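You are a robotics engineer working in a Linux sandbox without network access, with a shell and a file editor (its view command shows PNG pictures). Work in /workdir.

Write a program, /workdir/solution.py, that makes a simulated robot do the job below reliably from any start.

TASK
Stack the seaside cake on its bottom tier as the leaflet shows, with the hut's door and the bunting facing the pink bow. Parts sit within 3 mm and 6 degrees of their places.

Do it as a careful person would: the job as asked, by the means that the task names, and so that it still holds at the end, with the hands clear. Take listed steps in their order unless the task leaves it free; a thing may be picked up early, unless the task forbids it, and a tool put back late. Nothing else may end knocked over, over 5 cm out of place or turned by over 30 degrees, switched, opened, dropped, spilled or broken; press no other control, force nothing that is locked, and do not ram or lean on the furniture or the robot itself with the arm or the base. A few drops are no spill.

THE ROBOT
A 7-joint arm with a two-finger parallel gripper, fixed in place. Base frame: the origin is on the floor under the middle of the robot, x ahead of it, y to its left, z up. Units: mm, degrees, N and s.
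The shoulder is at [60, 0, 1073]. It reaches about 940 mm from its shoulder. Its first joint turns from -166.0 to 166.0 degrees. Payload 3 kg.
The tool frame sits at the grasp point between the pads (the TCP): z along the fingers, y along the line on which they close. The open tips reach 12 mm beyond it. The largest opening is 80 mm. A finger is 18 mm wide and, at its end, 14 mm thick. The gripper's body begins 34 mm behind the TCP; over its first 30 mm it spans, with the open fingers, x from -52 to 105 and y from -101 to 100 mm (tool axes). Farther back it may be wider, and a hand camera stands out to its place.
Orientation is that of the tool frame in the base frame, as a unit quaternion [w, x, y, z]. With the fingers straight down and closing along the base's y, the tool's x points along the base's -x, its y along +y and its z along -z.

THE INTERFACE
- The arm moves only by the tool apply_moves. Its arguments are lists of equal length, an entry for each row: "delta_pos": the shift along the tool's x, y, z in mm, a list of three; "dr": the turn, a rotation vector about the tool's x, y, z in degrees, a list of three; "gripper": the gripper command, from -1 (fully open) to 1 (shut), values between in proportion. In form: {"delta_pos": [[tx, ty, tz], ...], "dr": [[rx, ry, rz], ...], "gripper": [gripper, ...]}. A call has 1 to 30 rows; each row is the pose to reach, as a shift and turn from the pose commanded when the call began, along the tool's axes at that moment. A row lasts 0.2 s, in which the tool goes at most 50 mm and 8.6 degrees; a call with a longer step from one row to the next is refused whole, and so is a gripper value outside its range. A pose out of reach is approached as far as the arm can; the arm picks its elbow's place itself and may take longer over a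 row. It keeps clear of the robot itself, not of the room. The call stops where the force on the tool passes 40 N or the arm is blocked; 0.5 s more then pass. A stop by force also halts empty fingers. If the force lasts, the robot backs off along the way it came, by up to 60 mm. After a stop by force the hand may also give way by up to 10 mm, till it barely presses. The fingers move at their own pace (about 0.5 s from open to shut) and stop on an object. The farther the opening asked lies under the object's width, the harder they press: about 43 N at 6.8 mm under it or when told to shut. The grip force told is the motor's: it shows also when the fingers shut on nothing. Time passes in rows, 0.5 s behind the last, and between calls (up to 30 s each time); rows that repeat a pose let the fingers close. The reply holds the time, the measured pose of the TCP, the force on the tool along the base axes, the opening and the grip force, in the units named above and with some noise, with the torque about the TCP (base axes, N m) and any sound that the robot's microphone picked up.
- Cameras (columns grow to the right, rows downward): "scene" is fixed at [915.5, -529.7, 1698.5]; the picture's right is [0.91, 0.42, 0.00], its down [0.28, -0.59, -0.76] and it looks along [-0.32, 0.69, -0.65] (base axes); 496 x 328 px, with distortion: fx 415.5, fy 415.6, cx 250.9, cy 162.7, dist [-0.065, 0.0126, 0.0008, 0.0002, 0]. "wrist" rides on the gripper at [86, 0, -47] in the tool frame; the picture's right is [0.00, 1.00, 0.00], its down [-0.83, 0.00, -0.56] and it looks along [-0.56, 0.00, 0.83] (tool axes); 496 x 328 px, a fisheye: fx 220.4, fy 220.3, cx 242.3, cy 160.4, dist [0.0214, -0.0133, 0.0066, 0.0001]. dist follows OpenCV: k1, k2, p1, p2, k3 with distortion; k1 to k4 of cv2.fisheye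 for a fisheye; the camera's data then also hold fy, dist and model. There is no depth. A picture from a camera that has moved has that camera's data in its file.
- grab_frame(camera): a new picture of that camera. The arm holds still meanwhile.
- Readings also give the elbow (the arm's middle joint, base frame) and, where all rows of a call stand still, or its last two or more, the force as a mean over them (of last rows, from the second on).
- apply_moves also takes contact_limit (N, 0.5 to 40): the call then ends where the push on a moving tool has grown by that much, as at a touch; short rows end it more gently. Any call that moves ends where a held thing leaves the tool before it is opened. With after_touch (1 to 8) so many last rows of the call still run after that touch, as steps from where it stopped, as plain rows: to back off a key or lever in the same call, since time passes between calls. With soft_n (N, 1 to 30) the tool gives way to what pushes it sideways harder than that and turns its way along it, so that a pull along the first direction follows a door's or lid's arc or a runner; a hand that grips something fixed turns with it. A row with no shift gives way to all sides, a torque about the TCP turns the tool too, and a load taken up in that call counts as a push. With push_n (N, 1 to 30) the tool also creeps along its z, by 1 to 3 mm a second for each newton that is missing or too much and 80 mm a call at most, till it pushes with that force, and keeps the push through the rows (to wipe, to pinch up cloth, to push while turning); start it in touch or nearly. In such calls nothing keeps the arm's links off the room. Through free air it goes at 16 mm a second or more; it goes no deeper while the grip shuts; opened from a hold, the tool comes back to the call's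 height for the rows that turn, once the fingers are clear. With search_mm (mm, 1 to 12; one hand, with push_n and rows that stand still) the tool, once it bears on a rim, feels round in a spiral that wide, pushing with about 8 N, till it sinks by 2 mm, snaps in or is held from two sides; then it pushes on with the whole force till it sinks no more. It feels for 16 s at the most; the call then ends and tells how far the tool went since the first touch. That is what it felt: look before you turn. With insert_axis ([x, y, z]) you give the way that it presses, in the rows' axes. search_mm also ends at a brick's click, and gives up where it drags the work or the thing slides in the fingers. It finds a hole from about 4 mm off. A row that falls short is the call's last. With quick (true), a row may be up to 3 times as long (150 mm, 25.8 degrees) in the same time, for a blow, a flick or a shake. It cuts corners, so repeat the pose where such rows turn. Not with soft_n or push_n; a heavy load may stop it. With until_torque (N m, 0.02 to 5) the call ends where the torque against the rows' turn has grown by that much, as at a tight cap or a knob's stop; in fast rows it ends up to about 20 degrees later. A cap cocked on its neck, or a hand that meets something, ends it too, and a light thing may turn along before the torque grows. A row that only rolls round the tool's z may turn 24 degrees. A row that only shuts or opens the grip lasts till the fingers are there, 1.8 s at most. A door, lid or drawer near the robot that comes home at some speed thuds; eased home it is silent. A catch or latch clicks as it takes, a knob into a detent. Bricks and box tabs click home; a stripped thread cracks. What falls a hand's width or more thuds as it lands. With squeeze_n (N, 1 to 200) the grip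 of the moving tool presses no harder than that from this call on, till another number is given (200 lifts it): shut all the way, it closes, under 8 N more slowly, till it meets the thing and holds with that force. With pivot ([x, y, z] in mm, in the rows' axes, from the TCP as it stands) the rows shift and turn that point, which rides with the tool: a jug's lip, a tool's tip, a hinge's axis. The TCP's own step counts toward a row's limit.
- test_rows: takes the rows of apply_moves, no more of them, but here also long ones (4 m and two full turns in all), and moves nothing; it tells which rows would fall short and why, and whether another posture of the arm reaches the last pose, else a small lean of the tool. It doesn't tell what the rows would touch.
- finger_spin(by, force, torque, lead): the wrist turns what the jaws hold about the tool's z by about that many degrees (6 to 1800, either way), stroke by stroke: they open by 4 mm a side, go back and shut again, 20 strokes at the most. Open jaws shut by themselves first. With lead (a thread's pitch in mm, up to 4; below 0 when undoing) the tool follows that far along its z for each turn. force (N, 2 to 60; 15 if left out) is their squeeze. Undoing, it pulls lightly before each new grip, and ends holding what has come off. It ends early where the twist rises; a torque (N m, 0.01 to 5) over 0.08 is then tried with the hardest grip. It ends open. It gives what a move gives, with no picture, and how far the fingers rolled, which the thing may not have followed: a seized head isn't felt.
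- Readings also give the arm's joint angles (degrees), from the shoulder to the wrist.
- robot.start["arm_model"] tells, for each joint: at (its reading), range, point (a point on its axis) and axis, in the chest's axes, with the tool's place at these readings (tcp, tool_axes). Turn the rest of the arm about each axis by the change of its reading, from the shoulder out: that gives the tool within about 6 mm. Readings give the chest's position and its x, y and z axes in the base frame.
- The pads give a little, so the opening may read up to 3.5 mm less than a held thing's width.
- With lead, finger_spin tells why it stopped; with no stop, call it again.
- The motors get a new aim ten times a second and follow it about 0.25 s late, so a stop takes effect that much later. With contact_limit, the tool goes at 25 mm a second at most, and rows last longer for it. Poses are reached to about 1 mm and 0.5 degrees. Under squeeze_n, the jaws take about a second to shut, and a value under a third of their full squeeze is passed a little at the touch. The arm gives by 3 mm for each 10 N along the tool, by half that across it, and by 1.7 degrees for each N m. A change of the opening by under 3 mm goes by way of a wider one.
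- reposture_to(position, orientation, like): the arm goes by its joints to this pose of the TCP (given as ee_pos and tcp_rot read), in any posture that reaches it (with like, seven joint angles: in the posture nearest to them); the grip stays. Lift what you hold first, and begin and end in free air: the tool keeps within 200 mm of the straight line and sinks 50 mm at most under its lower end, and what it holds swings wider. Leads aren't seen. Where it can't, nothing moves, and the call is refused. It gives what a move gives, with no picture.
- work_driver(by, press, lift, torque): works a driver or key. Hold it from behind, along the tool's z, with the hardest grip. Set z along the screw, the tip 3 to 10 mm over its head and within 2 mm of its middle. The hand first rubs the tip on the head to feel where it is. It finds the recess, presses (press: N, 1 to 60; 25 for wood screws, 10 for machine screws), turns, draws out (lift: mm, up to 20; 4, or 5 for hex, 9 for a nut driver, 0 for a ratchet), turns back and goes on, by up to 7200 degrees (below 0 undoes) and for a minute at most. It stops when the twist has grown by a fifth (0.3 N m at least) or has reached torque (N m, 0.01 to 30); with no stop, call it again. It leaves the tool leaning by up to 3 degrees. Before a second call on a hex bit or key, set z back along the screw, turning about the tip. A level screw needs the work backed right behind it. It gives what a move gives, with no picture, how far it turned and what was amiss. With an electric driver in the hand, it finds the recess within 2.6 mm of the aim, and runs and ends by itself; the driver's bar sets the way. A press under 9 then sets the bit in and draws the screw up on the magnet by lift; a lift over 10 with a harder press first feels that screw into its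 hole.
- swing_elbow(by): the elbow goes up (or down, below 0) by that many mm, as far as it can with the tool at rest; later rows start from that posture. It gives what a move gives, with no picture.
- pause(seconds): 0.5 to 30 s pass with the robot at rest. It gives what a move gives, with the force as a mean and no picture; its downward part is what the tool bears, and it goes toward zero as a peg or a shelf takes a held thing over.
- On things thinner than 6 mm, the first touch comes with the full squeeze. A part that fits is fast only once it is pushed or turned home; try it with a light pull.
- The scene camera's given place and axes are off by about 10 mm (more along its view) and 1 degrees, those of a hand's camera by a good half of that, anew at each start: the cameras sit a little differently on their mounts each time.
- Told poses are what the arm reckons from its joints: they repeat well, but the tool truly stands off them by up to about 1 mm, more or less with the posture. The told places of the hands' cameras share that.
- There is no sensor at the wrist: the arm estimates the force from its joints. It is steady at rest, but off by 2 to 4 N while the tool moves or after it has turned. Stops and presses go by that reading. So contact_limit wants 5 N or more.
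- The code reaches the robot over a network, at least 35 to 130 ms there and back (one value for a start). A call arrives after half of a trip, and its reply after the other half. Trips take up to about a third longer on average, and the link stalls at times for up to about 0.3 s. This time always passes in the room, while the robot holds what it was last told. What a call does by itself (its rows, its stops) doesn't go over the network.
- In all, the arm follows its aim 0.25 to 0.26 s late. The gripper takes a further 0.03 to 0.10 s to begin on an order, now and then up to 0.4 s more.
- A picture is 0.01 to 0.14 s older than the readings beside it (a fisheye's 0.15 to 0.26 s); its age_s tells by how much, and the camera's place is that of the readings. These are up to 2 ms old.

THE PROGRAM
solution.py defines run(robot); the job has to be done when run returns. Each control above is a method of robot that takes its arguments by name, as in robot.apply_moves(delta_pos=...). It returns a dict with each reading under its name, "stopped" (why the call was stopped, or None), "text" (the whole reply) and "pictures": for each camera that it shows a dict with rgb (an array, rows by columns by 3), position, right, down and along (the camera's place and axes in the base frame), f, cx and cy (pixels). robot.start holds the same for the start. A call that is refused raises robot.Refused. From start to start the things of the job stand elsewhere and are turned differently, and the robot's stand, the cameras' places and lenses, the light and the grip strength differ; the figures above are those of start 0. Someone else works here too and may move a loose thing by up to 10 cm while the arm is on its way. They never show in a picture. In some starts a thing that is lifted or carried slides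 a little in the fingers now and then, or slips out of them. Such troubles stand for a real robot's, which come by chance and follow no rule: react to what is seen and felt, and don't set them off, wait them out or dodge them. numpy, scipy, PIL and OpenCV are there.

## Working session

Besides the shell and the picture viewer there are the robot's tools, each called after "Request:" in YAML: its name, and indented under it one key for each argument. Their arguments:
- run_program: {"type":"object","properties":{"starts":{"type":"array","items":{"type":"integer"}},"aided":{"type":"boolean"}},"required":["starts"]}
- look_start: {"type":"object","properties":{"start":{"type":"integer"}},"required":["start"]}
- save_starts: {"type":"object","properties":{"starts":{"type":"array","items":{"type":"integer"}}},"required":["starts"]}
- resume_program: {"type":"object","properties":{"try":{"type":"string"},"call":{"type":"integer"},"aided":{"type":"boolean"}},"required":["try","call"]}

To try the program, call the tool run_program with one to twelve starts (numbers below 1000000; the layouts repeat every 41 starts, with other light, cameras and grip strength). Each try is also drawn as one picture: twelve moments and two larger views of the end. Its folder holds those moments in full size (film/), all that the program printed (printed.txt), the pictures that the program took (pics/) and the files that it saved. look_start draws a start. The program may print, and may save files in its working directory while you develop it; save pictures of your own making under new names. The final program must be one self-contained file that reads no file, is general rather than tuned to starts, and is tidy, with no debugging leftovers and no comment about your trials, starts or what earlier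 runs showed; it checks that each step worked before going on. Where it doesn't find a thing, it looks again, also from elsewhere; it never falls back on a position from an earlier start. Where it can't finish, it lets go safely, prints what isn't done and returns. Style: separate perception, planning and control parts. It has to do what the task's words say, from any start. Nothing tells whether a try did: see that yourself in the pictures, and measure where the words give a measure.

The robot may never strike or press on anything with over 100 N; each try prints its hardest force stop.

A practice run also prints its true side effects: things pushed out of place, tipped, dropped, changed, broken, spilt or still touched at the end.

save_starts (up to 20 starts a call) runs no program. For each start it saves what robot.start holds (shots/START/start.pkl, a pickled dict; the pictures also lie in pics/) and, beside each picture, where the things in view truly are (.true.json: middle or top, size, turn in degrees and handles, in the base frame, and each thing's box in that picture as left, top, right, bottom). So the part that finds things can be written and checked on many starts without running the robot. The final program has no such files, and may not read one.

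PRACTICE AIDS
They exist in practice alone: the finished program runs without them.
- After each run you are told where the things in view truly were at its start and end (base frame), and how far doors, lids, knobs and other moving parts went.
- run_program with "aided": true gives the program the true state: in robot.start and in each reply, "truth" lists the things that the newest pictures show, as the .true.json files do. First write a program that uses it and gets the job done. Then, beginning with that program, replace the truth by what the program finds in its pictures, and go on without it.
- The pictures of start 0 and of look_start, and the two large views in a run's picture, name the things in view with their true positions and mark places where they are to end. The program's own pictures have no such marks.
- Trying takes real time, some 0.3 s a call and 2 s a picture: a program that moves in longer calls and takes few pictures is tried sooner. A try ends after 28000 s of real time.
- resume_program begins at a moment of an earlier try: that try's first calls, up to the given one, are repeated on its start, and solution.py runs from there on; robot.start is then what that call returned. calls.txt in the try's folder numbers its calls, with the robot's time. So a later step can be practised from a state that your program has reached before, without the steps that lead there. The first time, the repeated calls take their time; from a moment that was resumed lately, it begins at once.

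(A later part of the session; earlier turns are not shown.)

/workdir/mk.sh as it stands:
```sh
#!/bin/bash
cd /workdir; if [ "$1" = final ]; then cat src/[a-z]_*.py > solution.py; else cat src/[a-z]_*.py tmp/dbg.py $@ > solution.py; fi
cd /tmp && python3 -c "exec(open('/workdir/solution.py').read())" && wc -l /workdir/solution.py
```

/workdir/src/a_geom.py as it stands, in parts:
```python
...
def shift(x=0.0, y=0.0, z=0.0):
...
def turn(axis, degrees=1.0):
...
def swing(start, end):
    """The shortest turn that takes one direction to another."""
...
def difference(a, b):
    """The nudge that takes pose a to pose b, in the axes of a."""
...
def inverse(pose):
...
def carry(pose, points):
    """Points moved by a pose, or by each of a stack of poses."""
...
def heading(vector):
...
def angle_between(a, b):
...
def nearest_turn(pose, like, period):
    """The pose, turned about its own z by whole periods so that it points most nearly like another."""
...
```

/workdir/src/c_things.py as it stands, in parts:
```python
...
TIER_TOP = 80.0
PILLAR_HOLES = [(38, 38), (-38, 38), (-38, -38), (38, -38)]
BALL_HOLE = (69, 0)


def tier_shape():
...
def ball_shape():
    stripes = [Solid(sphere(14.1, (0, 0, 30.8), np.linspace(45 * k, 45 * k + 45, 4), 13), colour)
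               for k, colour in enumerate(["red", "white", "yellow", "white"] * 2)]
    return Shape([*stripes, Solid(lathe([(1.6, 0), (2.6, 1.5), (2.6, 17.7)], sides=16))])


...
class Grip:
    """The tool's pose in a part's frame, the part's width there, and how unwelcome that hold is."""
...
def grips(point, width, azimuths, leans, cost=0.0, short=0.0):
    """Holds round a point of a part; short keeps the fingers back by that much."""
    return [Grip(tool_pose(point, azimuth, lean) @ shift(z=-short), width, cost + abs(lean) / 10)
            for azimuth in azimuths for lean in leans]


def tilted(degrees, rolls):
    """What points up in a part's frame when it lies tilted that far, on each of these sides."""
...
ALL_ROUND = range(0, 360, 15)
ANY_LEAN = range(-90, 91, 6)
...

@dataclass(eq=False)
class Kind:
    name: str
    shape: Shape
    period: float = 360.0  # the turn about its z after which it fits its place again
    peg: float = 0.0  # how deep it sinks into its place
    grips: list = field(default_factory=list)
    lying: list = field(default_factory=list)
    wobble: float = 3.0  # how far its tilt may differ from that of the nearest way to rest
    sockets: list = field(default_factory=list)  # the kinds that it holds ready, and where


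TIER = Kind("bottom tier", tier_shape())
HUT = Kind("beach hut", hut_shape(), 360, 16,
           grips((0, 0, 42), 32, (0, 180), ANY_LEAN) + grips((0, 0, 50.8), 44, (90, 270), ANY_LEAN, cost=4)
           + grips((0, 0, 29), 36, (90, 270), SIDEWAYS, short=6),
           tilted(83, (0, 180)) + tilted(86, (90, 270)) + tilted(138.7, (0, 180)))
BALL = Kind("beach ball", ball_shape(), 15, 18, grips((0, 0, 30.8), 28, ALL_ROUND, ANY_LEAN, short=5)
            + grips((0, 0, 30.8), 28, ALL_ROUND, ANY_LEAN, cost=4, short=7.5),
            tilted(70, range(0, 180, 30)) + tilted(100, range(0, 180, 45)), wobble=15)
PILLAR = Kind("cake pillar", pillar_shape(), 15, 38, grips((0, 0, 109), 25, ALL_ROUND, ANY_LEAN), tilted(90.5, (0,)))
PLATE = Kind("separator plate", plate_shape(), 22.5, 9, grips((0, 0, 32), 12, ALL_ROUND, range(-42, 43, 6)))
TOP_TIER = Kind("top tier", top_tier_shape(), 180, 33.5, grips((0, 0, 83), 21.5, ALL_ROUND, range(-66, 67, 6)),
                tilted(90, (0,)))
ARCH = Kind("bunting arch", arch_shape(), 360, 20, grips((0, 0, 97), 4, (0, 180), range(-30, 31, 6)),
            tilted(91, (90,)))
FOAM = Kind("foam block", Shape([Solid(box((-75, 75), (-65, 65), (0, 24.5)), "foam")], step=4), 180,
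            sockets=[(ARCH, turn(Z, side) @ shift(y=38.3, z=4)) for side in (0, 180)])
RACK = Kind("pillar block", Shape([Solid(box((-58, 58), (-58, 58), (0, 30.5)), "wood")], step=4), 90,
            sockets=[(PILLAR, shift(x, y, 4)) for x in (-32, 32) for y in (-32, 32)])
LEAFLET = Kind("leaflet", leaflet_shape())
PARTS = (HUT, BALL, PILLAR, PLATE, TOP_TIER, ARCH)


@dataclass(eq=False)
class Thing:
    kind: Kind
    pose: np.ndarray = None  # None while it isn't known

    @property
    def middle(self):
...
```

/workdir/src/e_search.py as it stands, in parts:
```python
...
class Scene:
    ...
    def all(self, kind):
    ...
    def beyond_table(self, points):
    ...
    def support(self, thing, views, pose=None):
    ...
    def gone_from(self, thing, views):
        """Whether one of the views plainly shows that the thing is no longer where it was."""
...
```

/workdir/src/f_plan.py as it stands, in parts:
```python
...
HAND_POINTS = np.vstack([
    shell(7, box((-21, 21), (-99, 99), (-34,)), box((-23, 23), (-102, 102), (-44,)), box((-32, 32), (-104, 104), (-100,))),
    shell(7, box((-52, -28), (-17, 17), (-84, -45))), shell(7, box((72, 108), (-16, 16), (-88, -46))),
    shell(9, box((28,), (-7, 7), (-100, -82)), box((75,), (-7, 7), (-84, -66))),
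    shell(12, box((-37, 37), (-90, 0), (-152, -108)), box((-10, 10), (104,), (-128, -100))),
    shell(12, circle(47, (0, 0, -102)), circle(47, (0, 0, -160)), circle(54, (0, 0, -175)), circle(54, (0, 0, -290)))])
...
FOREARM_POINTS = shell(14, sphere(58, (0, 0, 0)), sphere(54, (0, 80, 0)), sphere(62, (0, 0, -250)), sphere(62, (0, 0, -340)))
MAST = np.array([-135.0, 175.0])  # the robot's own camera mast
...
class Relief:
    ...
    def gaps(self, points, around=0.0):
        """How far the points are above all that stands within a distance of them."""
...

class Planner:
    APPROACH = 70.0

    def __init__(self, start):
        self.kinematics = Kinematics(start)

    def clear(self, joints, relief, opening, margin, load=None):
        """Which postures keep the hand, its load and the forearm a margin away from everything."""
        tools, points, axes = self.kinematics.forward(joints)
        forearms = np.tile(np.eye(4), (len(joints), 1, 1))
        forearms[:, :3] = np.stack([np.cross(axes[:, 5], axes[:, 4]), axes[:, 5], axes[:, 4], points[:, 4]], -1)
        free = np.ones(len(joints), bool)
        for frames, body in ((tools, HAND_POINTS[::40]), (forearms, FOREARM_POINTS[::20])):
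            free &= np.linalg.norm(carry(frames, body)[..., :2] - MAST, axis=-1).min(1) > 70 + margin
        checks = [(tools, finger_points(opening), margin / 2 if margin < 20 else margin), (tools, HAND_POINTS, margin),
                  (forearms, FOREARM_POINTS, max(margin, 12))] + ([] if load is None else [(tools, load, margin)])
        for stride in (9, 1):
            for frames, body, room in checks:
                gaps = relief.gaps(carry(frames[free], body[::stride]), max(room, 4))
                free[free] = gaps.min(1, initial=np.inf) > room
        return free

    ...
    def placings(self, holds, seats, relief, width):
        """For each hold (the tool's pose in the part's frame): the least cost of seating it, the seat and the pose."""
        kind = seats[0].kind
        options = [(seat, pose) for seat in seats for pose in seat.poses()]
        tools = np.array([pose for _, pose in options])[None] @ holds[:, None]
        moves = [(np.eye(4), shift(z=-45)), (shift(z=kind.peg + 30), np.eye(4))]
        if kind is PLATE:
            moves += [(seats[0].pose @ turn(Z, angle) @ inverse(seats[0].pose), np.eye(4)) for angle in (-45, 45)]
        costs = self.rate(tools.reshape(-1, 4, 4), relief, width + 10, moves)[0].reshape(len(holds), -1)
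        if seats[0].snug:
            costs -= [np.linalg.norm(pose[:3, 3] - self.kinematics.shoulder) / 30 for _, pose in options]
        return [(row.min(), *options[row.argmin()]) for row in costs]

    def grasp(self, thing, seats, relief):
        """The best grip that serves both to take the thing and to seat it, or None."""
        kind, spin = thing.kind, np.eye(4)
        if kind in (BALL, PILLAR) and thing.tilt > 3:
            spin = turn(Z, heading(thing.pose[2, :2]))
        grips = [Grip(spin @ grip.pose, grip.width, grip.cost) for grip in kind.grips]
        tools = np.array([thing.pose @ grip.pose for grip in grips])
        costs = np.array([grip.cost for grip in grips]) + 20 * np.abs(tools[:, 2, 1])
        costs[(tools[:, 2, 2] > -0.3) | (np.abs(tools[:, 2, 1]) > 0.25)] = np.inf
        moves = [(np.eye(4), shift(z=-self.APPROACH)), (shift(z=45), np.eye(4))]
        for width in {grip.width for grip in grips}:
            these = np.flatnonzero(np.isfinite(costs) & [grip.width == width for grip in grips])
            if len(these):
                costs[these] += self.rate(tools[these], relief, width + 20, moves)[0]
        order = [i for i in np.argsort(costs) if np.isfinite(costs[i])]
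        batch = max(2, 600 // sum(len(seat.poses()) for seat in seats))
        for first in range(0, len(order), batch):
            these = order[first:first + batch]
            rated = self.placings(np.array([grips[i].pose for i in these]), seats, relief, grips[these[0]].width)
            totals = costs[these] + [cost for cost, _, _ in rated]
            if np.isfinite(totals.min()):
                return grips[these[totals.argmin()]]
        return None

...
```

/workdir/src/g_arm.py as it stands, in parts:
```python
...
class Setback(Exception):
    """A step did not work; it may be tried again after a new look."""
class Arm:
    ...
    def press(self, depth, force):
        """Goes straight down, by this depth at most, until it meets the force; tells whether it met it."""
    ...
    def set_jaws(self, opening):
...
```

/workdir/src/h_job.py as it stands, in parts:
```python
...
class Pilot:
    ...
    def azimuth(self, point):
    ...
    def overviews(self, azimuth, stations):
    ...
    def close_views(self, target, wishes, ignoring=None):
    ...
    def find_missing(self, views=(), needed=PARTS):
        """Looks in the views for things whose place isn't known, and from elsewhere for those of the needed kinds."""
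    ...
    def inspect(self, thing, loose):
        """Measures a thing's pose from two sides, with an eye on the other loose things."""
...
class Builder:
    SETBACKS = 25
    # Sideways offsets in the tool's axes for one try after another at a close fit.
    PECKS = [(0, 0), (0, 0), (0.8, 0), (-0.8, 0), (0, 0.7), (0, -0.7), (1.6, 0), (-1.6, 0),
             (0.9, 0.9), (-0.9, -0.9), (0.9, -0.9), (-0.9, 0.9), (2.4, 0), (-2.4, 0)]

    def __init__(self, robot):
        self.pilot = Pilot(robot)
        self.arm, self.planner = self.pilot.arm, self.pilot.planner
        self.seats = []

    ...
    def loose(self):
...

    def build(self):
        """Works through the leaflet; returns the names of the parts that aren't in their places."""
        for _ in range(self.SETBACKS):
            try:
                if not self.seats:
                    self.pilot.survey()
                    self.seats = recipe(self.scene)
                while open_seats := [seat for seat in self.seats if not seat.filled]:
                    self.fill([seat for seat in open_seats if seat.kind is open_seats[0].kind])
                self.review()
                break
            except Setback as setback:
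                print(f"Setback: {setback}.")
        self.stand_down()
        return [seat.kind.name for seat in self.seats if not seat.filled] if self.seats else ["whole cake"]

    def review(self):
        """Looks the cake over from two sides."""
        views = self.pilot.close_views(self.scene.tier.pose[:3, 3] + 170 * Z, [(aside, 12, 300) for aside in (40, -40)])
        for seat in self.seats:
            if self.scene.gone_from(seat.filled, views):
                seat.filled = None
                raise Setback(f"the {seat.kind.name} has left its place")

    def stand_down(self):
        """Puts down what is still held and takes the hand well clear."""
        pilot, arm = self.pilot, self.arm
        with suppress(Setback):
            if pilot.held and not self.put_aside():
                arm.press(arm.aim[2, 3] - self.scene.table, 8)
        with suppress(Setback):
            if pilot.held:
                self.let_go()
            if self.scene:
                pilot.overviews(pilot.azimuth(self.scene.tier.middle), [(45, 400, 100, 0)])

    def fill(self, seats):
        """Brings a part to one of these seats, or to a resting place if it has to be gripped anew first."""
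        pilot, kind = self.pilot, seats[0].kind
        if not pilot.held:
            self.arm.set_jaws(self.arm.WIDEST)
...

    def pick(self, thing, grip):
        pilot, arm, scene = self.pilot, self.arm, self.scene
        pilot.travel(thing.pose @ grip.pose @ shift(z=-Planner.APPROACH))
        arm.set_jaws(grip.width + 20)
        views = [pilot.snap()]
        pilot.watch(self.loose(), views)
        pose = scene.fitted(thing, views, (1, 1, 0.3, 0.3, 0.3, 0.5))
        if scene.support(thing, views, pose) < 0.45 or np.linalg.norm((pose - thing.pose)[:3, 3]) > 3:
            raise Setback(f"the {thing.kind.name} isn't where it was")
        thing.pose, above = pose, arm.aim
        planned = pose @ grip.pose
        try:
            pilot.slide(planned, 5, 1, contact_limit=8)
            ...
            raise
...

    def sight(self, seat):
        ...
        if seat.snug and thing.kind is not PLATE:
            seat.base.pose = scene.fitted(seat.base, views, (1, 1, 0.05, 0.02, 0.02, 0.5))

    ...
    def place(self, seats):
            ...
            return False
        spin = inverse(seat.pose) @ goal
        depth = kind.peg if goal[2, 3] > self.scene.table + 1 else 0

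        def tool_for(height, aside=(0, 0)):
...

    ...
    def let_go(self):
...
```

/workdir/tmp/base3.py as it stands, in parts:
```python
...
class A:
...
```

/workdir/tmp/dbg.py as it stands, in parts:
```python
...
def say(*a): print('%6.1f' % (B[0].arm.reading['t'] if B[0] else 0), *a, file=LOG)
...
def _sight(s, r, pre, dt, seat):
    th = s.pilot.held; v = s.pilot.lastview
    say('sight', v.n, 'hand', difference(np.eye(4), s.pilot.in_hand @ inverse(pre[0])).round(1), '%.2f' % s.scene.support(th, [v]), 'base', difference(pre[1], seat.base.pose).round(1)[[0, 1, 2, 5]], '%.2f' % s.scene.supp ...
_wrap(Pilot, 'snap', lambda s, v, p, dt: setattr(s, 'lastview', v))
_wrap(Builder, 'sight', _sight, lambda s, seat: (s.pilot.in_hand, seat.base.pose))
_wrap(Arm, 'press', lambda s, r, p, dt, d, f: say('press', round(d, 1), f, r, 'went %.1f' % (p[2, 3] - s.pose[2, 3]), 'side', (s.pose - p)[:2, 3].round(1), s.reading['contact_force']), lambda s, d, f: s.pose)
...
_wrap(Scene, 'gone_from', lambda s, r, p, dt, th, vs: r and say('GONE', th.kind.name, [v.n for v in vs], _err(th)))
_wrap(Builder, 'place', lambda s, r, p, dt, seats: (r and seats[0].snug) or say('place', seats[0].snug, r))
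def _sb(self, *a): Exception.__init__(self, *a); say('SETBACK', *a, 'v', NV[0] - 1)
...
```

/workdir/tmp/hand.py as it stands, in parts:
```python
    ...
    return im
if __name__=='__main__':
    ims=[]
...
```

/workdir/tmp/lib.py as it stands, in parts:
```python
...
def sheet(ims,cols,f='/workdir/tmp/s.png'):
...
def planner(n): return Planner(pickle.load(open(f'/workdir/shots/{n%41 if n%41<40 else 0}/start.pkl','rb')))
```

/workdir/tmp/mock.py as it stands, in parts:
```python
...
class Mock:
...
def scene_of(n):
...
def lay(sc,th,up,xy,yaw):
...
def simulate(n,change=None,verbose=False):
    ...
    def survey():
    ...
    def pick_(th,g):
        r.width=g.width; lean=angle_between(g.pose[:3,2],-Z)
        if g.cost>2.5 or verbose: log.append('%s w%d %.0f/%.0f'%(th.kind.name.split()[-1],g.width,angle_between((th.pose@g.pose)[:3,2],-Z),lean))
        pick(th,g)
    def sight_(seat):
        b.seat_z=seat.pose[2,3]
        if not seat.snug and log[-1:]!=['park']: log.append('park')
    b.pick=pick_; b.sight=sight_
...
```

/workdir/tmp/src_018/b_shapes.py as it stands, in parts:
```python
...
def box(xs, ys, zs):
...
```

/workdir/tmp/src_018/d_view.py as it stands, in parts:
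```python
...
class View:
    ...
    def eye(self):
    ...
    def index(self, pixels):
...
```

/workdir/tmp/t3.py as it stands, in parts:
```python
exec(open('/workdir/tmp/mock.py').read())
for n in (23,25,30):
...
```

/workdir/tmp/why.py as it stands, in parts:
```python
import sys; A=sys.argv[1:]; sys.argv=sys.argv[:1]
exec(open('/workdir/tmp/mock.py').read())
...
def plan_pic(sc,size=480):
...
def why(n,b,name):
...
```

View /workdir/tmp/s.png

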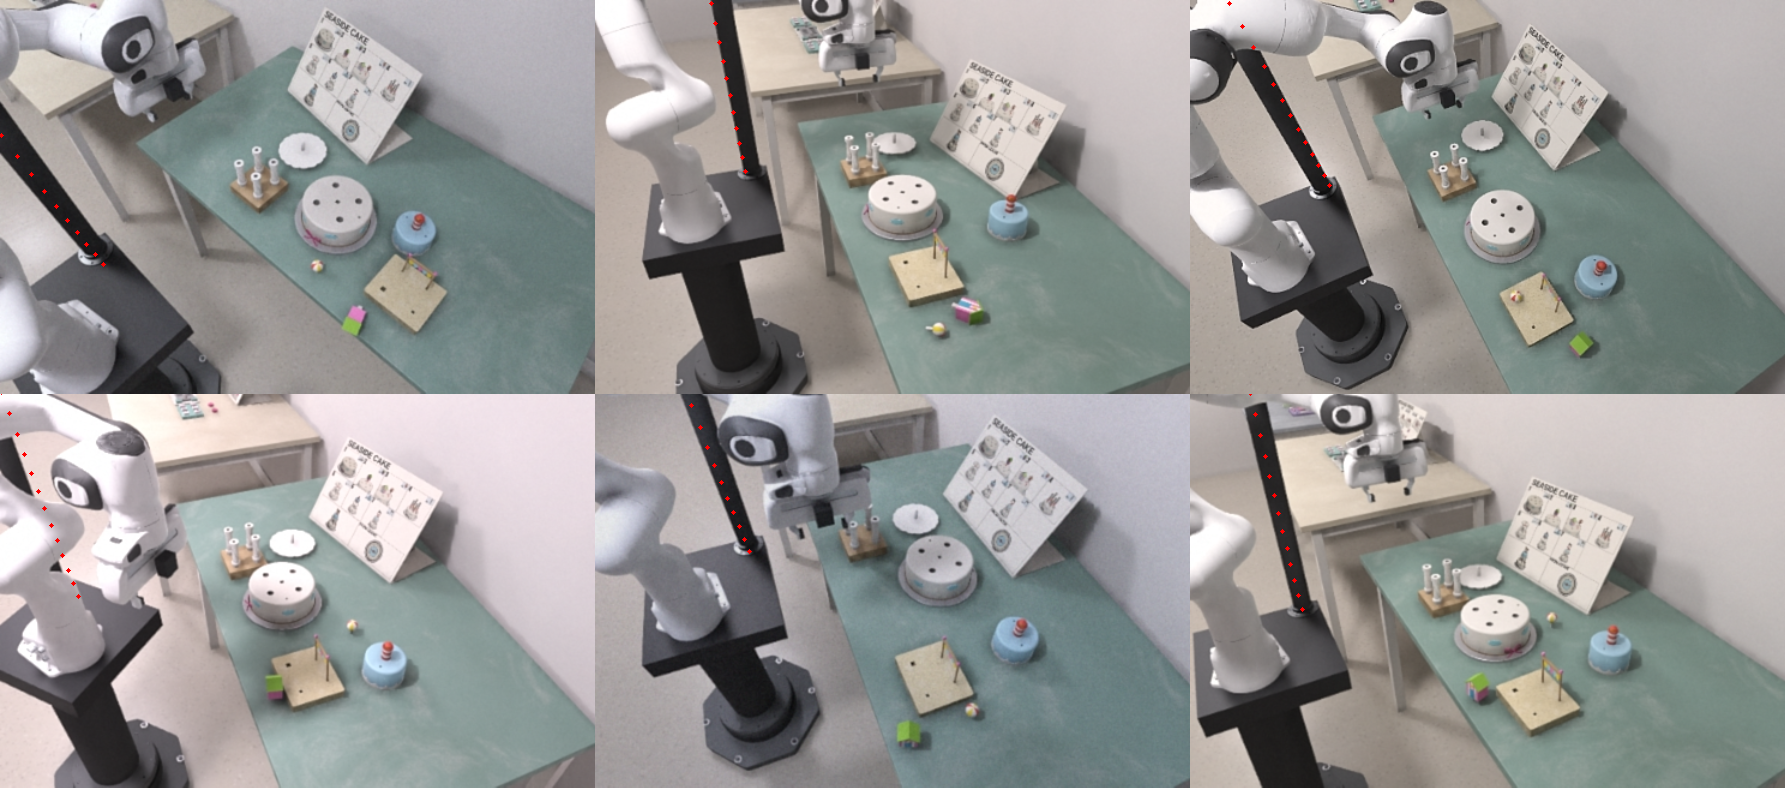

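```bash
cd /workdir; python3 - <<'EOF'
def sub(f,a,b):
    s=open(f).read(); assert s.count(a)==1,(f,a,s.count(a)); open(f,'w').write(s.replace(a,b))
sub('src/f_plan.py','''        for frames, body in ((tools, HAND_POINTS[::40]), (forearms, FOREARM_POINTS[::20])):
            free &= np.linalg.norm(carry(frames, body)[..., :2] - MAST, axis=-1).min(1) > 70 + margin
''','''        for body in (carry(tools, HAND_POINTS[::40]), np.linspace(points[:, 3], points[:, 4], 8, axis=1)):
            free &= np.linalg.norm(body[..., :2] - MAST, axis=-1).min(1) > 90
''')
s=open('src/f_plan.py').read()
a=s.index('@dataclass(eq=False)\nclass Seat'); b=s.index('class Planner')
s=s[:a]+'''@dataclass(eq=False)
class Seat:
    """A part's place in the cake, given in the frame of the base that bears it."""
    kind: Kind
    tier: Thing
    base: Thing
    local: np.ndarray
    filled: Thing = None

    @property
    def depth(self):
        return self.kind.peg

    @property
    def pose(self):
        return nearest_turn(self.base.pose, self.tier.pose, self.base.kind.period) @ self.local

    def poses(self):
        return [self.pose @ turn(Z, angle) for angle in np.arange(0, 360, self.kind.period)]

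    def holds(self, thing):
        off = difference(self.pose, nearest_turn(thing.pose, self.pose, self.kind.period))
        any_turn = self.kind in (BALL, PILLAR)
        return np.linalg.norm(off[:3]) < 4 and np.linalg.norm(off[3:5]) < 6 and (any_turn or abs(off[5]) < 5)


@dataclass(eq=False)
class Rest:
    """A place where a part can be left for a while, and how deep it sinks in there."""
    kind: Kind
    pose: np.ndarray
    depth: float
    base = None

    def poses(self):
        return [self.pose]


def recipe(scene):
    """The leaflet's places, in the order of its steps."""
    tier, (plate,), (top,) = scene.tier, scene.all(PLATE), scene.all(TOP_TIER)
    places = [(HUT, tier, shift(z=TIER_TOP - HUT.peg)), (BALL, tier, shift(*BALL_HOLE, TIER_TOP - BALL.peg)),
              *[(PILLAR, tier, shift(x, y, TIER_TOP - PILLAR.peg)) for x, y in PILLAR_HOLES],
              (PLATE, tier, shift(z=148.3)), (TOP_TIER, plate, shift(z=13.5)), (ARCH, top, shift(z=62.2 - ARCH.peg))]
    return [Seat(kind, tier, base, local) for kind, base, local in places]


def resting_places(scene, thing, shoulder):
    """Groups of rests for a part: upright in a free hole of the tier, as it lies but nearer, and where it is."""
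    kind, tier, relief = thing.kind, scene.tier.pose, scene.relief(thing)
    holes = [tier @ shift(x, y, TIER_TOP - kind.peg) for x, y in PILLAR_HOLES if kind in (HUT, BALL)]
    upright = [Rest(kind, hole @ turn(Z, angle), kind.peg) for hole in holes for angle in range(0, 360, 15)
               if relief.gaps(hole[:3, 3], 20) > -kind.peg - 3]
    corners = carry(thing.pose, kind.shape.corners)
    nearer = []
    if corners[:, 2].min() < scene.table + 2.5:
        ticks = np.arange(-600, 601, 50)
        spots = box(ticks, ticks, (0,)) + tier[:3, 3]
        spots = spots[(scene.beyond_table(spots) < -100) & (relief.gaps(spots, kind.shape.radius + 15) > -3)]
        costs = np.linalg.norm(spots - shoulder, axis=1) - 2 * relief.gaps(spots, 110)
        centred = shift(*-thing.middle[:2]) @ thing.pose
        nearer = [Rest(kind, shift(*spot[:2]) @ turn(Z, heading(shoulder - spot) - heading(centred[:3, 2]) + angle) @ centred, 0)
                  for spot in spots[np.argsort(costs)[:8]] for angle in range(-60, 61, 30)]
    return [group for group in (upright, nearer, [Rest(kind, thing.pose, max(0, -relief.gaps(corners).min()))]) if group]


'''+s[b:]
open('src/f_plan.py','w').write(s)
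sub('src/f_plan.py','''(shift(z=kind.peg + 30), np.eye(4))]
        if kind is PLATE:''','''(shift(z=seats[0].depth + 30), np.eye(4))]
        if kind is PLATE and seats[0].base:''')
sub('src/f_plan.py','        if seats[0].snug:','        if seats[0].base:')
s=open('src/f_plan.py').read()
a=s.index('        kind, spin = thing.kind, np.eye(4)'); b=s.index("        moves = [(np.eye(4), shift(z=-self.APPROACH))")
s=s[:a]+'''        spin = np.eye(4)
        if thing.kind is BALL:
            spin = shift(z=BALL_MIDDLE) @ swing(Z, thing.pose[2, :3]) @ shift(z=-BALL_MIDDLE)
        elif thing.kind in (PILLAR, TOP_TIER) and thing.tilt > 3:
            spin = turn(Z, heading(thing.pose[2, :2]))
        grips = [Grip(spin @ grip.pose, grip.width, grip.cost) for grip in thing.kind.grips]
        holds = np.array([grip.pose for grip in grips])
        tools, leans = thing.pose @ holds, angle_between(holds[:, :3, 2], -Z)
        costs = [grip.cost for grip in grips] + leans / 10 + 20 * np.abs(tools[:, 2, 1]) + 10 * np.abs(holds[:, 2, 1])
        costs[(tools[:, 2, 2] > -0.3) | (np.abs(tools[:, 2, 1]) > 0.25) | (np.abs(holds[:, 2, 1]) > 0.6)] = np.inf
'''+s[b:]
open('src/f_plan.py','w').write(s)
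sub('src/c_things.py','cost + abs(lean) / 10)','cost)')
sub('src/c_things.py','''BALL_HOLE = (69, 0)
''','''BALL_HOLE = (69, 0)
BALL_MIDDLE = 30.8
''')
s=open('src/c_things.py').read().replace('(0, 0, 30.8)','(0, 0, BALL_MIDDLE)'); open('src/c_things.py','w').write(s)
sub('src/c_things.py','''           + grips((0, 0, 29)''','''           + grips((0, 0, 58), 35, (0, 180), ANY_LEAN, cost=4) + grips((0, 0, 29)''')

s=open('src/h_job.py').read()
a=s.index('    def build(self)'); b=s.index('    def pick(self')
s=s[:a]+'''    def build(self):
        """Works through the leaflet; returns the names of the parts that aren't in their places."""
        for _ in range(self.ROUNDS):
            open_seats = [seat for seat in self.seats if not seat.filled]
            try:
                if not self.seats:
                    self.pilot.survey()
                    self.seats = recipe(self.scene)
                elif open_seats:
                    self.fill([seat for seat in open_seats if seat.kind is open_seats[0].kind])
                else:
                    self.review()
                    break
            except Setback as setback:
                print(f"Setback: {setback}.")
        self.stand_down()
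        return [seat.kind.name for seat in self.seats if not seat.filled] if self.seats else ["whole cake"]

    def review(self):
        """Looks the cake over from two sides."""
        views = self.pilot.close_views(self.scene.tier.pose[:3, 3] + 170 * Z, [(aside, 12, 300) for aside in (40, -40)])
        for seat in self.seats:
            if self.scene.gone_from(seat.filled, views):
                seat.filled = None
                raise Setback(f"the {seat.kind.name} has left its place")

    def stand_down(self):
        """Puts down what is still held and takes the hand well clear."""
        pilot, arm = self.pilot, self.arm
        with suppress(Setback):
            if pilot.held:
                any(map(self.place, self.rests[::-1]))
        with suppress(Setback):
            if pilot.held:
                arm.press(arm.aim[2, 3] - self.scene.table, 8)
                self.let_go()
            if self.scene:
                pilot.overviews(pilot.azimuth(self.scene.tier.middle), [(-30, 380, 110, 0)])

    def fill(self, seats):
        """Brings a part to one of these seats, or to a rest if it has to be gripped anew first."""
        pilot, scene, kind = self.pilot, self.scene, seats[0].kind
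        if not pilot.held:
            self.arm.set_jaws(self.arm.WIDEST)
            pilot.find_missing()
            thing = min((thing for thing in self.loose() if thing.kind is kind),
                        key=lambda thing: np.linalg.norm(thing.middle - pilot.shoulder))
            pilot.inspect(thing, self.loose())
            for seat in seats:
                if seat.holds(thing):
                    seat.filled = thing
                    return
            self.rests, relief = resting_places(scene, thing, pilot.shoulder), scene.relief(thing)
            grips = (self.planner.grasp(thing, places, relief) for places in (seats, *self.rests[:-1]))
            grip = next(filter(None, grips), None)
            if grip is None:
                raise Setback(f"there is no way to take hold of the {kind.name}")
            self.pick(thing, grip)
        if not any(map(self.place, (seats, *self.rests))):
            raise Setback(f"the {kind.name} can't be put down as it is held")

'''+s[b:]
s=s.replace('seat.snug','seat.base')
open('src/h_job.py','w').write(s)
sub('src/h_job.py','SETBACKS = 25','ROUNDS = 36')
sub('src/h_job.py','self.seats = []','self.seats, self.rests = [], []')
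sub('src/h_job.py','''        spin = inverse(seat.pose) @ goal
        depth = kind.peg if goal[2, 3] > self.scene.table + 1 else 0
''','''        spin, depth = inverse(seat.pose) @ goal, seat.depth
''')
sub('src/h_job.py','0.3 if seat.base else 1','0.3 if depth else 2')
sub('src/h_job.py','depth + 8 if seat.base else depth + 4, 8 if kind is ARCH else 12','depth + 8, 12 if depth and kind is not ARCH else 8')
sub('src/h_job.py','< (2.5 if seat.base else 4):','< (2.5 if depth else 5):')
sub('tmp/dbg.py','(r and seats[0].snug) or say(\'place\', seats[0].snug, r)','(r and seats[0].base) or say(\'place\', bool(seats[0].base), r)')
sub('tmp/dbg.py',"'base', difference(pre[1], seat.base.pose).round(1)[[0, 1, 2, 5]], '%.2f' % s.scene.support(seat.base, [v]),","*(('base', difference(pre[1], seat.base.pose).round(1)[[0, 1, 2, 5]], '%.2f' % s.scene.support(seat.base, [v])) if seat.base else ()),")
sub('tmp/dbg.py',"(s.pilot.in_hand, seat.base.pose)","(s.pilot.in_hand, seat.base and seat.base.pose)")
sub('tmp/mock.py','not seat.snug','not seat.base')
sub('tmp/mock.py','if g.cost>2.5 or verbose','if g.cost>2.5 or lean>25 or verbose')
EOF
export OMP_NUM_THREADS=1 OPENBLAS_NUM_THREADS=1; (timeout 570 python3 tmp/mock.py "(14,23,21,25,7,3,11)" > tmp/m0.txt 2>&1 &  timeout 570 python3 tmp/mock.py "(28,39,31,30,20,36,37)" > tmp/m1.txt 2>&1; wait); cat tmp/m0.txt tmp/m1.txt
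```

```text
14 FAIL beach ball ['ball w28 18/111', 'park', 'ball w28 12/105', 'park', 'ball w28 12/105', 'park', 'ball w28 12/105', 'park', 'ball w28 12/105', 'park', 'ball w28 12/105', 'park', 'ball w28 12/105', 'park', 'ball w28 12/105', 'park', 'ball w28 12/105', 'park', 'ball w28 12/105', 'park', 'ball w28 12/105', 'park', 'ball w28 12/105', 'park'] 95s
23 ok ['tier w21 36/36'] 31s
21 ok ['ball w28 24/46'] 44s
25 ok ['hut w32 17/66', 'park'] 42s
7 ok ['ball w28 0/70'] 39s
3 ok ['ball w28 6/6', 'tier w21 30/30'] 38s
11 ok ['tier w21 30/30'] 27s
28 ok ['hut w35 30/30', 'tier w21 48/48'] 43s
39 ok ['hut w36 20/66', 'park'] 46s
31 ok ['hut w32 30/30', 'tier w21 48/48', 'park'] 42s
30 ok ['hut w36 14/72', 'park', 'spare -90'] 44s
20 ok ['hut w32 42/42'] 36s
36 ok ['ball w28 6/6', 'tier w21 36/36'] 38s
37 ok ['tier w21 36/36'] 39s
```

```bash
cd /workdir; sed -i 's/for angle in range(-60, 61, 30)\]/for angle in (-120, -90, 90, 120)]/' src/f_plan.py; cat > tmp/rnd.py <<'EOF'
import sys; A=sys.argv[1:]; sys.argv=sys.argv[:1]
exec(open('/workdir/tmp/why.py').read().replace('A=sys.argv[1:]; ','').split('\nif A:')[0])
def case(seed,kinds,mode):
    rng=np.random.default_rng(seed); n=int(rng.integers(40)); kind=KINDS[kinds[seed%len(kinds)]]; sc=scene_of(n); seats=recipe(sc)
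    idx=[i for i,s in enumerate(seats) if s.kind is kind]; k=idx[int(rng.integers(len(idx)))]; used=[]
    for s in seats[:k]:
        t=[t for t in sc.all(s.kind) if t not in used][0]; used.append(t); t.pose=s.pose; s.filled=t
    th=[t for t in sc.all(kind) if t not in used][0]; rel=sc.relief(th); m=th.middle.copy()
    if kind is PILLAR:
        for t in sc.all(kind):
            if t not in used and t is not th: pass
    while True:
        u=rng.uniform()**2 if mode=='drop' else 0; a=rng.uniform(0,6.3); xy=(m*(1-u)+sc.tier.middle*u)[:2]+rng.uniform(30,100)*np.array([np.cos(a),np.sin(a)])
        lying=mode=='drop' or (kind in (HUT,BALL) and rng.uniform()<0.5)
        lay(sc,th,kind.lying[int(rng.integers(min(4,len(kind.lying))))] if lying and kind.lying else Z,xy,rng.uniform(0,360))
        P=carry(th.pose,np.vstack([kind.shape.skin,kind.shape.corners])); P[:,2]=sc.table
        if rel.gaps(P,4).min()>-1 and sc.beyond_table(P).max()<0: break
    r=Mock(n); b=Builder(r); b.arm.builder=b; log=[]
    b.pilot.overviews(b.pilot.azimuth(sc.tier.middle),[(0,420,130,0)]); b.pilot.scene=sc; b.seats=seats
    pick=b.pick
    def pick_(th,g):
        r.width=g.width; log.append('w%d %.0f/%.0f'%(g.width,angle_between((th.pose@g.pose)[:3,2],-Z),angle_between(g.pose[:3,2],-Z))); pick(th,g)
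    def sight_(seat):
        b.seat_z=seat.pose[2,3]
        if not seat.base and log[-1][:4]!='park': log.append('park%d'%seat.depth)
    b.pick=pick_; b.sight=sight_; p0=th.pose; b.loose=lambda: [th]
    for _ in range(4):
        try: b.fill([s for s in seats if s.kind is kind and not s.filled])
        except Setback as e: log.append(str(e)); break
        if any(s.filled is th for s in seats): return True,n,kind,log+r.notes[:1],b,p0
    return False,n,kind,log,b,p0
if __name__=='__main__':
    ims=[]; good=0
    for seed in eval(A[0]):
        t0=time.time(); ok,n,kind,log,b,p0=case(seed,A[1].split(','),A[2]); good+=ok
        if not ok or len(log)>1: print(seed,'L%d'%n,kind.name,'ok' if ok else 'FAIL',log,'tilt %.0f'%angle_between(p0[:3,2],Z),'%.0fs'%(time.time()-t0),flush=True)
        if not ok and len(ims)<8:
            if not b.pilot.held: why(n,b,kind.name)
            ims.append(plan_pic(b.scene)); cv2.putText(ims[-1],str(seed),(5,25),0,0.8,(255,255,255),2); sheet(ims,4,'/workdir/tmp/s_%s.png'%A[2])
    print('good',good,'of',len(eval(A[0])))
EOF
export OMP_NUM_THREADS=1 OPENBLAS_NUM_THREADS=1; (timeout 570 python3 tmp/rnd.py "range(60)" "beach hut,beach ball,separator plate,top tier" move > tmp/m0.txt 2>&1 &  timeout 570 python3 tmp/rnd.py "range(100,148)" "beach hut,beach ball,cake pillar,top tier" drop > tmp/m1.txt 2>&1; wait); cut -c1-260 tmp/m0.txt tmp/m1.txt
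```

```text
0 L34 beach hut ok ['w36 8/78', 'park16', 'w32 0/0'] tilt 86 7s
7 L37 top tier FAIL ['there is no way to take hold of the top tier'] tilt 0 4s
37 top tier p [951.08 285.29 740.  ] yaw 81.07 tilt 0.00 reach 936 [('reach0', 552)]
8 L28 beach hut FAIL ['there is no way to take hold of the beach hut'] tilt 0 3s
28 beach hut p [680.2  654.69 740.  ] yaw -46.84 tilt 0.00 reach 902 [('reach0', 166)]
9 L16 beach ball FAIL ['there is no way to take hold of the beach ball'] tilt 70 3s
16 beach ball p [531.64 197.25 743.51] yaw -135.57 tilt 70.00 reach 531 [('finger+hand@0', 128), ('reach0', 64)]
12 L24 beach hut FAIL ['there is no way to take hold of the beach hut'] tilt 83 3s
24 beach hut p [407.62 182.13 756.04] yaw 125.96 tilt 83.00 reach 389 [('hand@0', 30), ('reach0', 22), ('forearm+hand@0', 4)]
13 L35 beach ball ok ['w28 12/82', 'park18', 'w28 0/0'] tilt 70 8s
16 L21 beach hut ok ['w44 14/72', 'park16', 'w32 0/0'] tilt 86 8s
22 L30 separator plate ok ['w12 0/0', 'spare -90'] tilt 0 5s
28 L26 beach hut ok ['w36 32/54', 'park16', 'w32 0/0'] tilt 86 8s
29 L37 beach ball ok ['w28 12/82', 'park18', 'w28 0/0'] tilt 70 10s
36 L15 beach hut ok ['w32 17/66', 'park16', 'w32 0/0'] tilt 83 7s
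40 L22 beach hut ok ['w36 8/78', 'park16', 'w32 0/0'] tilt 86 7s
48 L5 beach hut ok ['w32 47/36', 'park16', 'w32 18/18'] tilt 83 7s
53 L30 beach ball ok ['w28 0/0', 'spare -90'] tilt 0 5s
good 56 of 60
100 L30 beach hut ok ['w36 8/78', 'park16', 'w32 0/0', 'spare -90'] tilt 86 10s
102 L17 cake pillar FAIL ['there is no way to take hold of the cake pillar'] tilt 90 3s
17 cake pillar p [262.38 308.04 753.51] yaw 150.83 tilt 90.50 reach 369 [('finger+hand@0', 12), ('reach0', 8), ('finger@0', 6)]
103 L22 top tier FAIL ['there is no way to take hold of the top tier'] tilt 90 4s
22 top tier p [850.67 195.58 790.  ] yaw -51.28 tilt 90.00 reach 793 [('forearm@0', 12), ('reach0', 6)]
104 L28 beach hut FAIL ['there is no way to take hold of the beach hut'] tilt 86 3s
28 beach hut p [682.39 613.44 754.84] yaw 166.33 tilt 86.00 reach 904 [('reach0', 40)]
106 L21 cake pillar FAIL ['there is no way to take hold of the cake pillar'] tilt 90 3s
21 cake pillar p [349.08 455.95 753.51] yaw 39.90 tilt 90.50 reach 595 [('finger+hand@0', 14), ('reach0', 12)]
107 L4 top tier FAIL ['there is no way to take hold of the top tier'] tilt 90 3s
4 top tier p [830.73 327.21 790.  ] yaw 104.16 tilt 90.00 reach 831 [('reach0', 18)]
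108 L0 beach hut FAIL ['there is no way to take hold of the beach hut'] tilt 86 3s
0 beach hut p [495.38 231.06 754.84] yaw 126.58 tilt 86.00 reach 528 [('finger+hand@0', 38), ('reach0', 2)]
110 L23 cake pillar FAIL ['there is no way to take hold of the cake pillar'] tilt 90 3s
23 cake pillar p [ 92.3  471.67 753.51] yaw 89.69 tilt 90.50 reach 530 [('finger+hand@0', 20), ('reach0', 6)]
111 L18 top tier FAIL ['there is no way to take hold of the top tier'] tilt 90 3s
18 top tier p [783.25 231.85 790.  ] yaw -83.67 tilt 90.00 reach 773 [('reach0', 18)]
112 L7 beach hut ok ['w36 8/78', 'park16', 'w32 0/0'] tilt 86 9s
114 L6 cake pillar FAIL ['there is no way to take hold of the cake pillar'] tilt 90 3s
115 L25 top tier FAIL ['there is no way to take hold of the top tier'] tilt 90 3s
116 L9 beach hut ok ['w36 32/54', 'park16', 'w32 0/0'] tilt 86 7s
118 L15 cake pillar FAIL ['there is no way to take hold of the cake pillar'] tilt 90 3s
119 L17 top tier FAIL ['there is no way to take hold of the top tier'] tilt 90 3s
120 L12 beach hut ok ['w32 1/84', 'park0', 'w32 29/54'] tilt 83 10s
121 L10 beach ball ok ['w28 18/53', 'park0', 'w28 24/46'] tilt 70 11s
122 L34 cake pillar FAIL ['there is no way to take hold of the cake pillar'] tilt 90 3s
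124 L35 beach hut ok ['w36 20/66', 'park16', 'w32 0/0'] tilt 86 7s
125 L18 beach ball FAIL ['there is no way to take hold of the beach ball'] tilt 70 3s
126 L12 cake pillar FAIL ['there is no way to take hold of the cake pillar'] tilt 90 3s
127 L20 top tier FAIL ['there is no way to take hold of the top tier'] tilt 90 3s
128 L28 beach hut FAIL ['there is no way to take hold of the beach hut'] tilt 83 3s
130 L29 cake pillar FAIL ['there is no way to take hold of the cake pillar'] tilt 90 3s
131 L18 top tier FAIL ['there is no way to take hold of the top tier'] tilt 90 4s
132 L34 beach hut ok ['w32 41/42', 'park16', 'w32 0/0'] tilt 83 7s
134 L31 cake pillar FAIL ['there is no way to take hold of the cake pillar'] tilt 90 3s
135 L19 top tier FAIL ['there is no way to take hold of the top tier'] tilt 90 3s
136 L39 beach hut ok ['w32 7/90', 'park0', 'w32 53/30'] tilt 83 10s
138 L25 cake pillar FAIL ['there is no way to take hold of the cake pillar'] tilt 90 3s
139 L17 top tier FAIL ['there is no way to take hold of the top tier'] tilt 90 3s
140 L25 beach hut ok ['w36 20/66', 'park16', 'w32 0/0'] tilt 86 7s
142 L0 cake pillar FAIL ['there is no way to take hold of the cake pillar'] tilt 90 3s
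143 L36 top tier FAIL ['there is no way to take hold of the top tier'] tilt 90 3s
144 L12 beach hut ok ['w44 32/54', 'park16', 'w32 0/0'] tilt 86 7s
145 L20 beach ball FAIL ['there is no way to take hold of the beach ball'] tilt 70 3s
146 L35 cake pillar FAIL ['there is no way to take hold of the cake pillar'] tilt 90 3s
good 21 of 48
```

```bash
cd /workdir; python3 - <<'EOF'
def sub(f,a,b):
    s=open(f).read(); assert s.count(a)==1,(f,a,s.count(a)); open(f,'w').write(s.replace(a,b))
sub('src/f_plan.py',' | (np.abs(tools[:, 2, 1]) > 0.25)','')
sub('src/c_things.py','''grips((0, 0, 109), 25, ALL_ROUND, ANY_LEAN), tilted(90.5, (0,)))''','''grips((0, 0, 109), 25, ALL_ROUND, ANY_LEAN)
              + grips((0, 0, 109), 25, range(0, 360, 180), ANY_LEAN, cost=1, short=7), tilted(90.5, (0,)))''')
s=open('src/f_plan.py').read()
a=s.index('def resting_places'); b=s.index('class Planner')
s=s[:a]+'''def resting_places(scene, thing, shoulder):
    """Groups of rests for a part: stood upright, as it lies but near the robot and side on, and where it is now."""
    kind, tier, relief = thing.kind, scene.tier.pose, scene.relief(thing)
    ticks = np.arange(-600, 601, 50)
    spots = box(ticks, ticks, (0,)) + tier[:3, 3]
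    spots = spots[(scene.beyond_table(spots) < -100) & (relief.gaps(spots, kind.shape.radius + 15) > -3)]
    spots = spots[np.argsort(np.linalg.norm(spots - shoulder, axis=1) - 2 * relief.gaps(spots, 110))[:8]]
    stands = [(shift(*spot), 0) for spot in spots if kind is TOP_TIER]
    if kind in (HUT, BALL):
        holes = [tier @ shift(x, y, TIER_TOP - kind.peg) for x, y in PILLAR_HOLES]
        stands = [(hole, kind.peg) for hole in holes if relief.gaps(hole[:3, 3], 20) > -kind.peg - 3]
    upright = [Rest(kind, pose @ turn(Z, angle), depth) for pose, depth in stands for angle in range(0, 360, 30)]
    corners = carry(thing.pose, kind.shape.corners)
    flat = turn(Z, -heading(thing.pose[:3, 2])) @ shift(*-thing.middle[:2]) @ thing.pose
    nearer = [Rest(kind, shift(*spot[:2]) @ turn(Z, heading(shoulder - spot) + angle) @ flat, 0)
              for spot in spots for angle in (-120, -90, 90, 120) if corners[:, 2].min() < scene.table + 2.5]
    return [group for group in (upright, nearer, [Rest(kind, thing.pose, max(0, -relief.gaps(corners).min()))]) if group]


'''+s[b:]
open('src/f_plan.py','w').write(s)
EOF
export OMP_NUM_THREADS=1 OPENBLAS_NUM_THREADS=1; (timeout 570 python3 tmp/mock.py "(14,21,7)" > tmp/m0.txt 2>&1 &  timeout 570 python3 tmp/rnd.py "range(100,140)" "beach hut,beach ball,cake pillar,top tier" drop > tmp/m1.txt 2>&1; wait); cut -c1-260 tmp/m0.txt tmp/m1.txt
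```

```text
14 FAIL beach ball ['ball w28 18/111', 'park', 'ball w28 18/111', 'park', 'ball w28 18/111', 'park', 'ball w28 18/111', 'park', 'ball w28 18/111', 'park', 'ball w28 18/111', 'park', 'ball w28 18/111', 'park', 'ball w28 18/111', 'park', 'ball w28 18/111', 'park
21 ok ['ball w28 24/46'] 49s
7 ok ['ball w28 0/70'] 48s
100 L30 beach hut ok ['w36 8/78', 'park16', 'w32 0/0', 'spare -90'] tilt 86 11s
103 L22 top tier FAIL ['there is no way to take hold of the top tier'] tilt 90 4s
22 top tier p [850.67 195.58 790.  ] yaw -51.28 tilt 90.00 reach 793 [('forearm@0', 12), ('reach0', 6)]
104 L28 beach hut FAIL ['there is no way to take hold of the beach hut'] tilt 86 3s
28 beach hut p [682.39 613.44 754.84] yaw 166.33 tilt 86.00 reach 904 [('reach0', 40)]
106 L21 cake pillar FAIL ['there is no way to take hold of the cake pillar'] tilt 90 4s
21 cake pillar p [349.08 455.95 753.51] yaw 39.90 tilt 90.50 reach 595 [('reach0', 24), ('finger+hand@0', 14), ('hand@0', 14)]
108 L0 beach hut FAIL ['there is no way to take hold of the beach hut'] tilt 86 3s
0 beach hut p [495.38 231.06 754.84] yaw 126.58 tilt 86.00 reach 528 [('finger+hand@0', 38), ('reach0', 2)]
110 L23 cake pillar FAIL ['there is no way to take hold of the cake pillar'] tilt 90 3s
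23 cake pillar p [ 92.3  471.67 753.51] yaw 89.69 tilt 90.50 reach 530 [('finger+hand@0', 38), ('reach0', 14)]
111 L18 top tier FAIL ['there is no way to take hold of the top tier'] tilt 90 3s
18 top tier p [783.25 231.85 790.  ] yaw -83.67 tilt 90.00 reach 773 [('reach0', 18)]
112 L7 beach hut ok ['w36 8/78', 'park16', 'w32 0/0'] tilt 86 11s
114 L6 cake pillar FAIL ['there is no way to take hold of the cake pillar'] tilt 90 3s
6 cake pillar p [ 27.36 596.07 753.51] yaw 38.99 tilt 90.50 reach 633 [('finger@0', 22), ('reach0', 20), ('finger+hand@0', 10)]
115 L25 top tier FAIL ['there is no way to take hold of the top tier'] tilt 90 4s
25 top tier p [347.03 785.09 790.  ] yaw 164.94 tilt 90.00 reach 843 [('reach0', 18)]
116 L9 beach hut ok ['w36 32/54', 'park16', 'w32 0/0'] tilt 86 8s
118 L15 cake pillar FAIL ['there is no way to take hold of the cake pillar'] tilt 90 4s
119 L17 top tier FAIL ['there is no way to take hold of the top tier'] tilt 90 4s
120 L12 beach hut ok ['w32 1/84', 'park0', 'w32 29/54'] tilt 83 10s
121 L10 beach ball ok ['w28 18/53', 'park0', 'w28 24/46'] tilt 70 11s
122 L34 cake pillar FAIL ['there is no way to take hold of the cake pillar'] tilt 90 3s
124 L35 beach hut ok ['w36 20/66', 'park16', 'w32 0/0'] tilt 86 9s
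125 L18 beach ball FAIL ['there is no way to take hold of the beach ball'] tilt 70 3s
127 L20 top tier FAIL ['there is no way to take hold of the top tier'] tilt 90 4s
128 L28 beach hut FAIL ['there is no way to take hold of the beach hut'] tilt 83 4s
131 L18 top tier FAIL ['there is no way to take hold of the top tier'] tilt 90 4s
132 L34 beach hut ok ['w32 41/42', 'park16', 'w32 0/0'] tilt 83 10s
134 L31 cake pillar FAIL ['there is no way to take hold of the cake pillar'] tilt 90 4s
136 L39 beach hut ok ['w32 7/90', 'park0', 'w32 53/30'] tilt 83 9s
138 L25 cake pillar FAIL ['there is no way to take hold of the cake pillar'] tilt 90 3s
good 23 of 40
```

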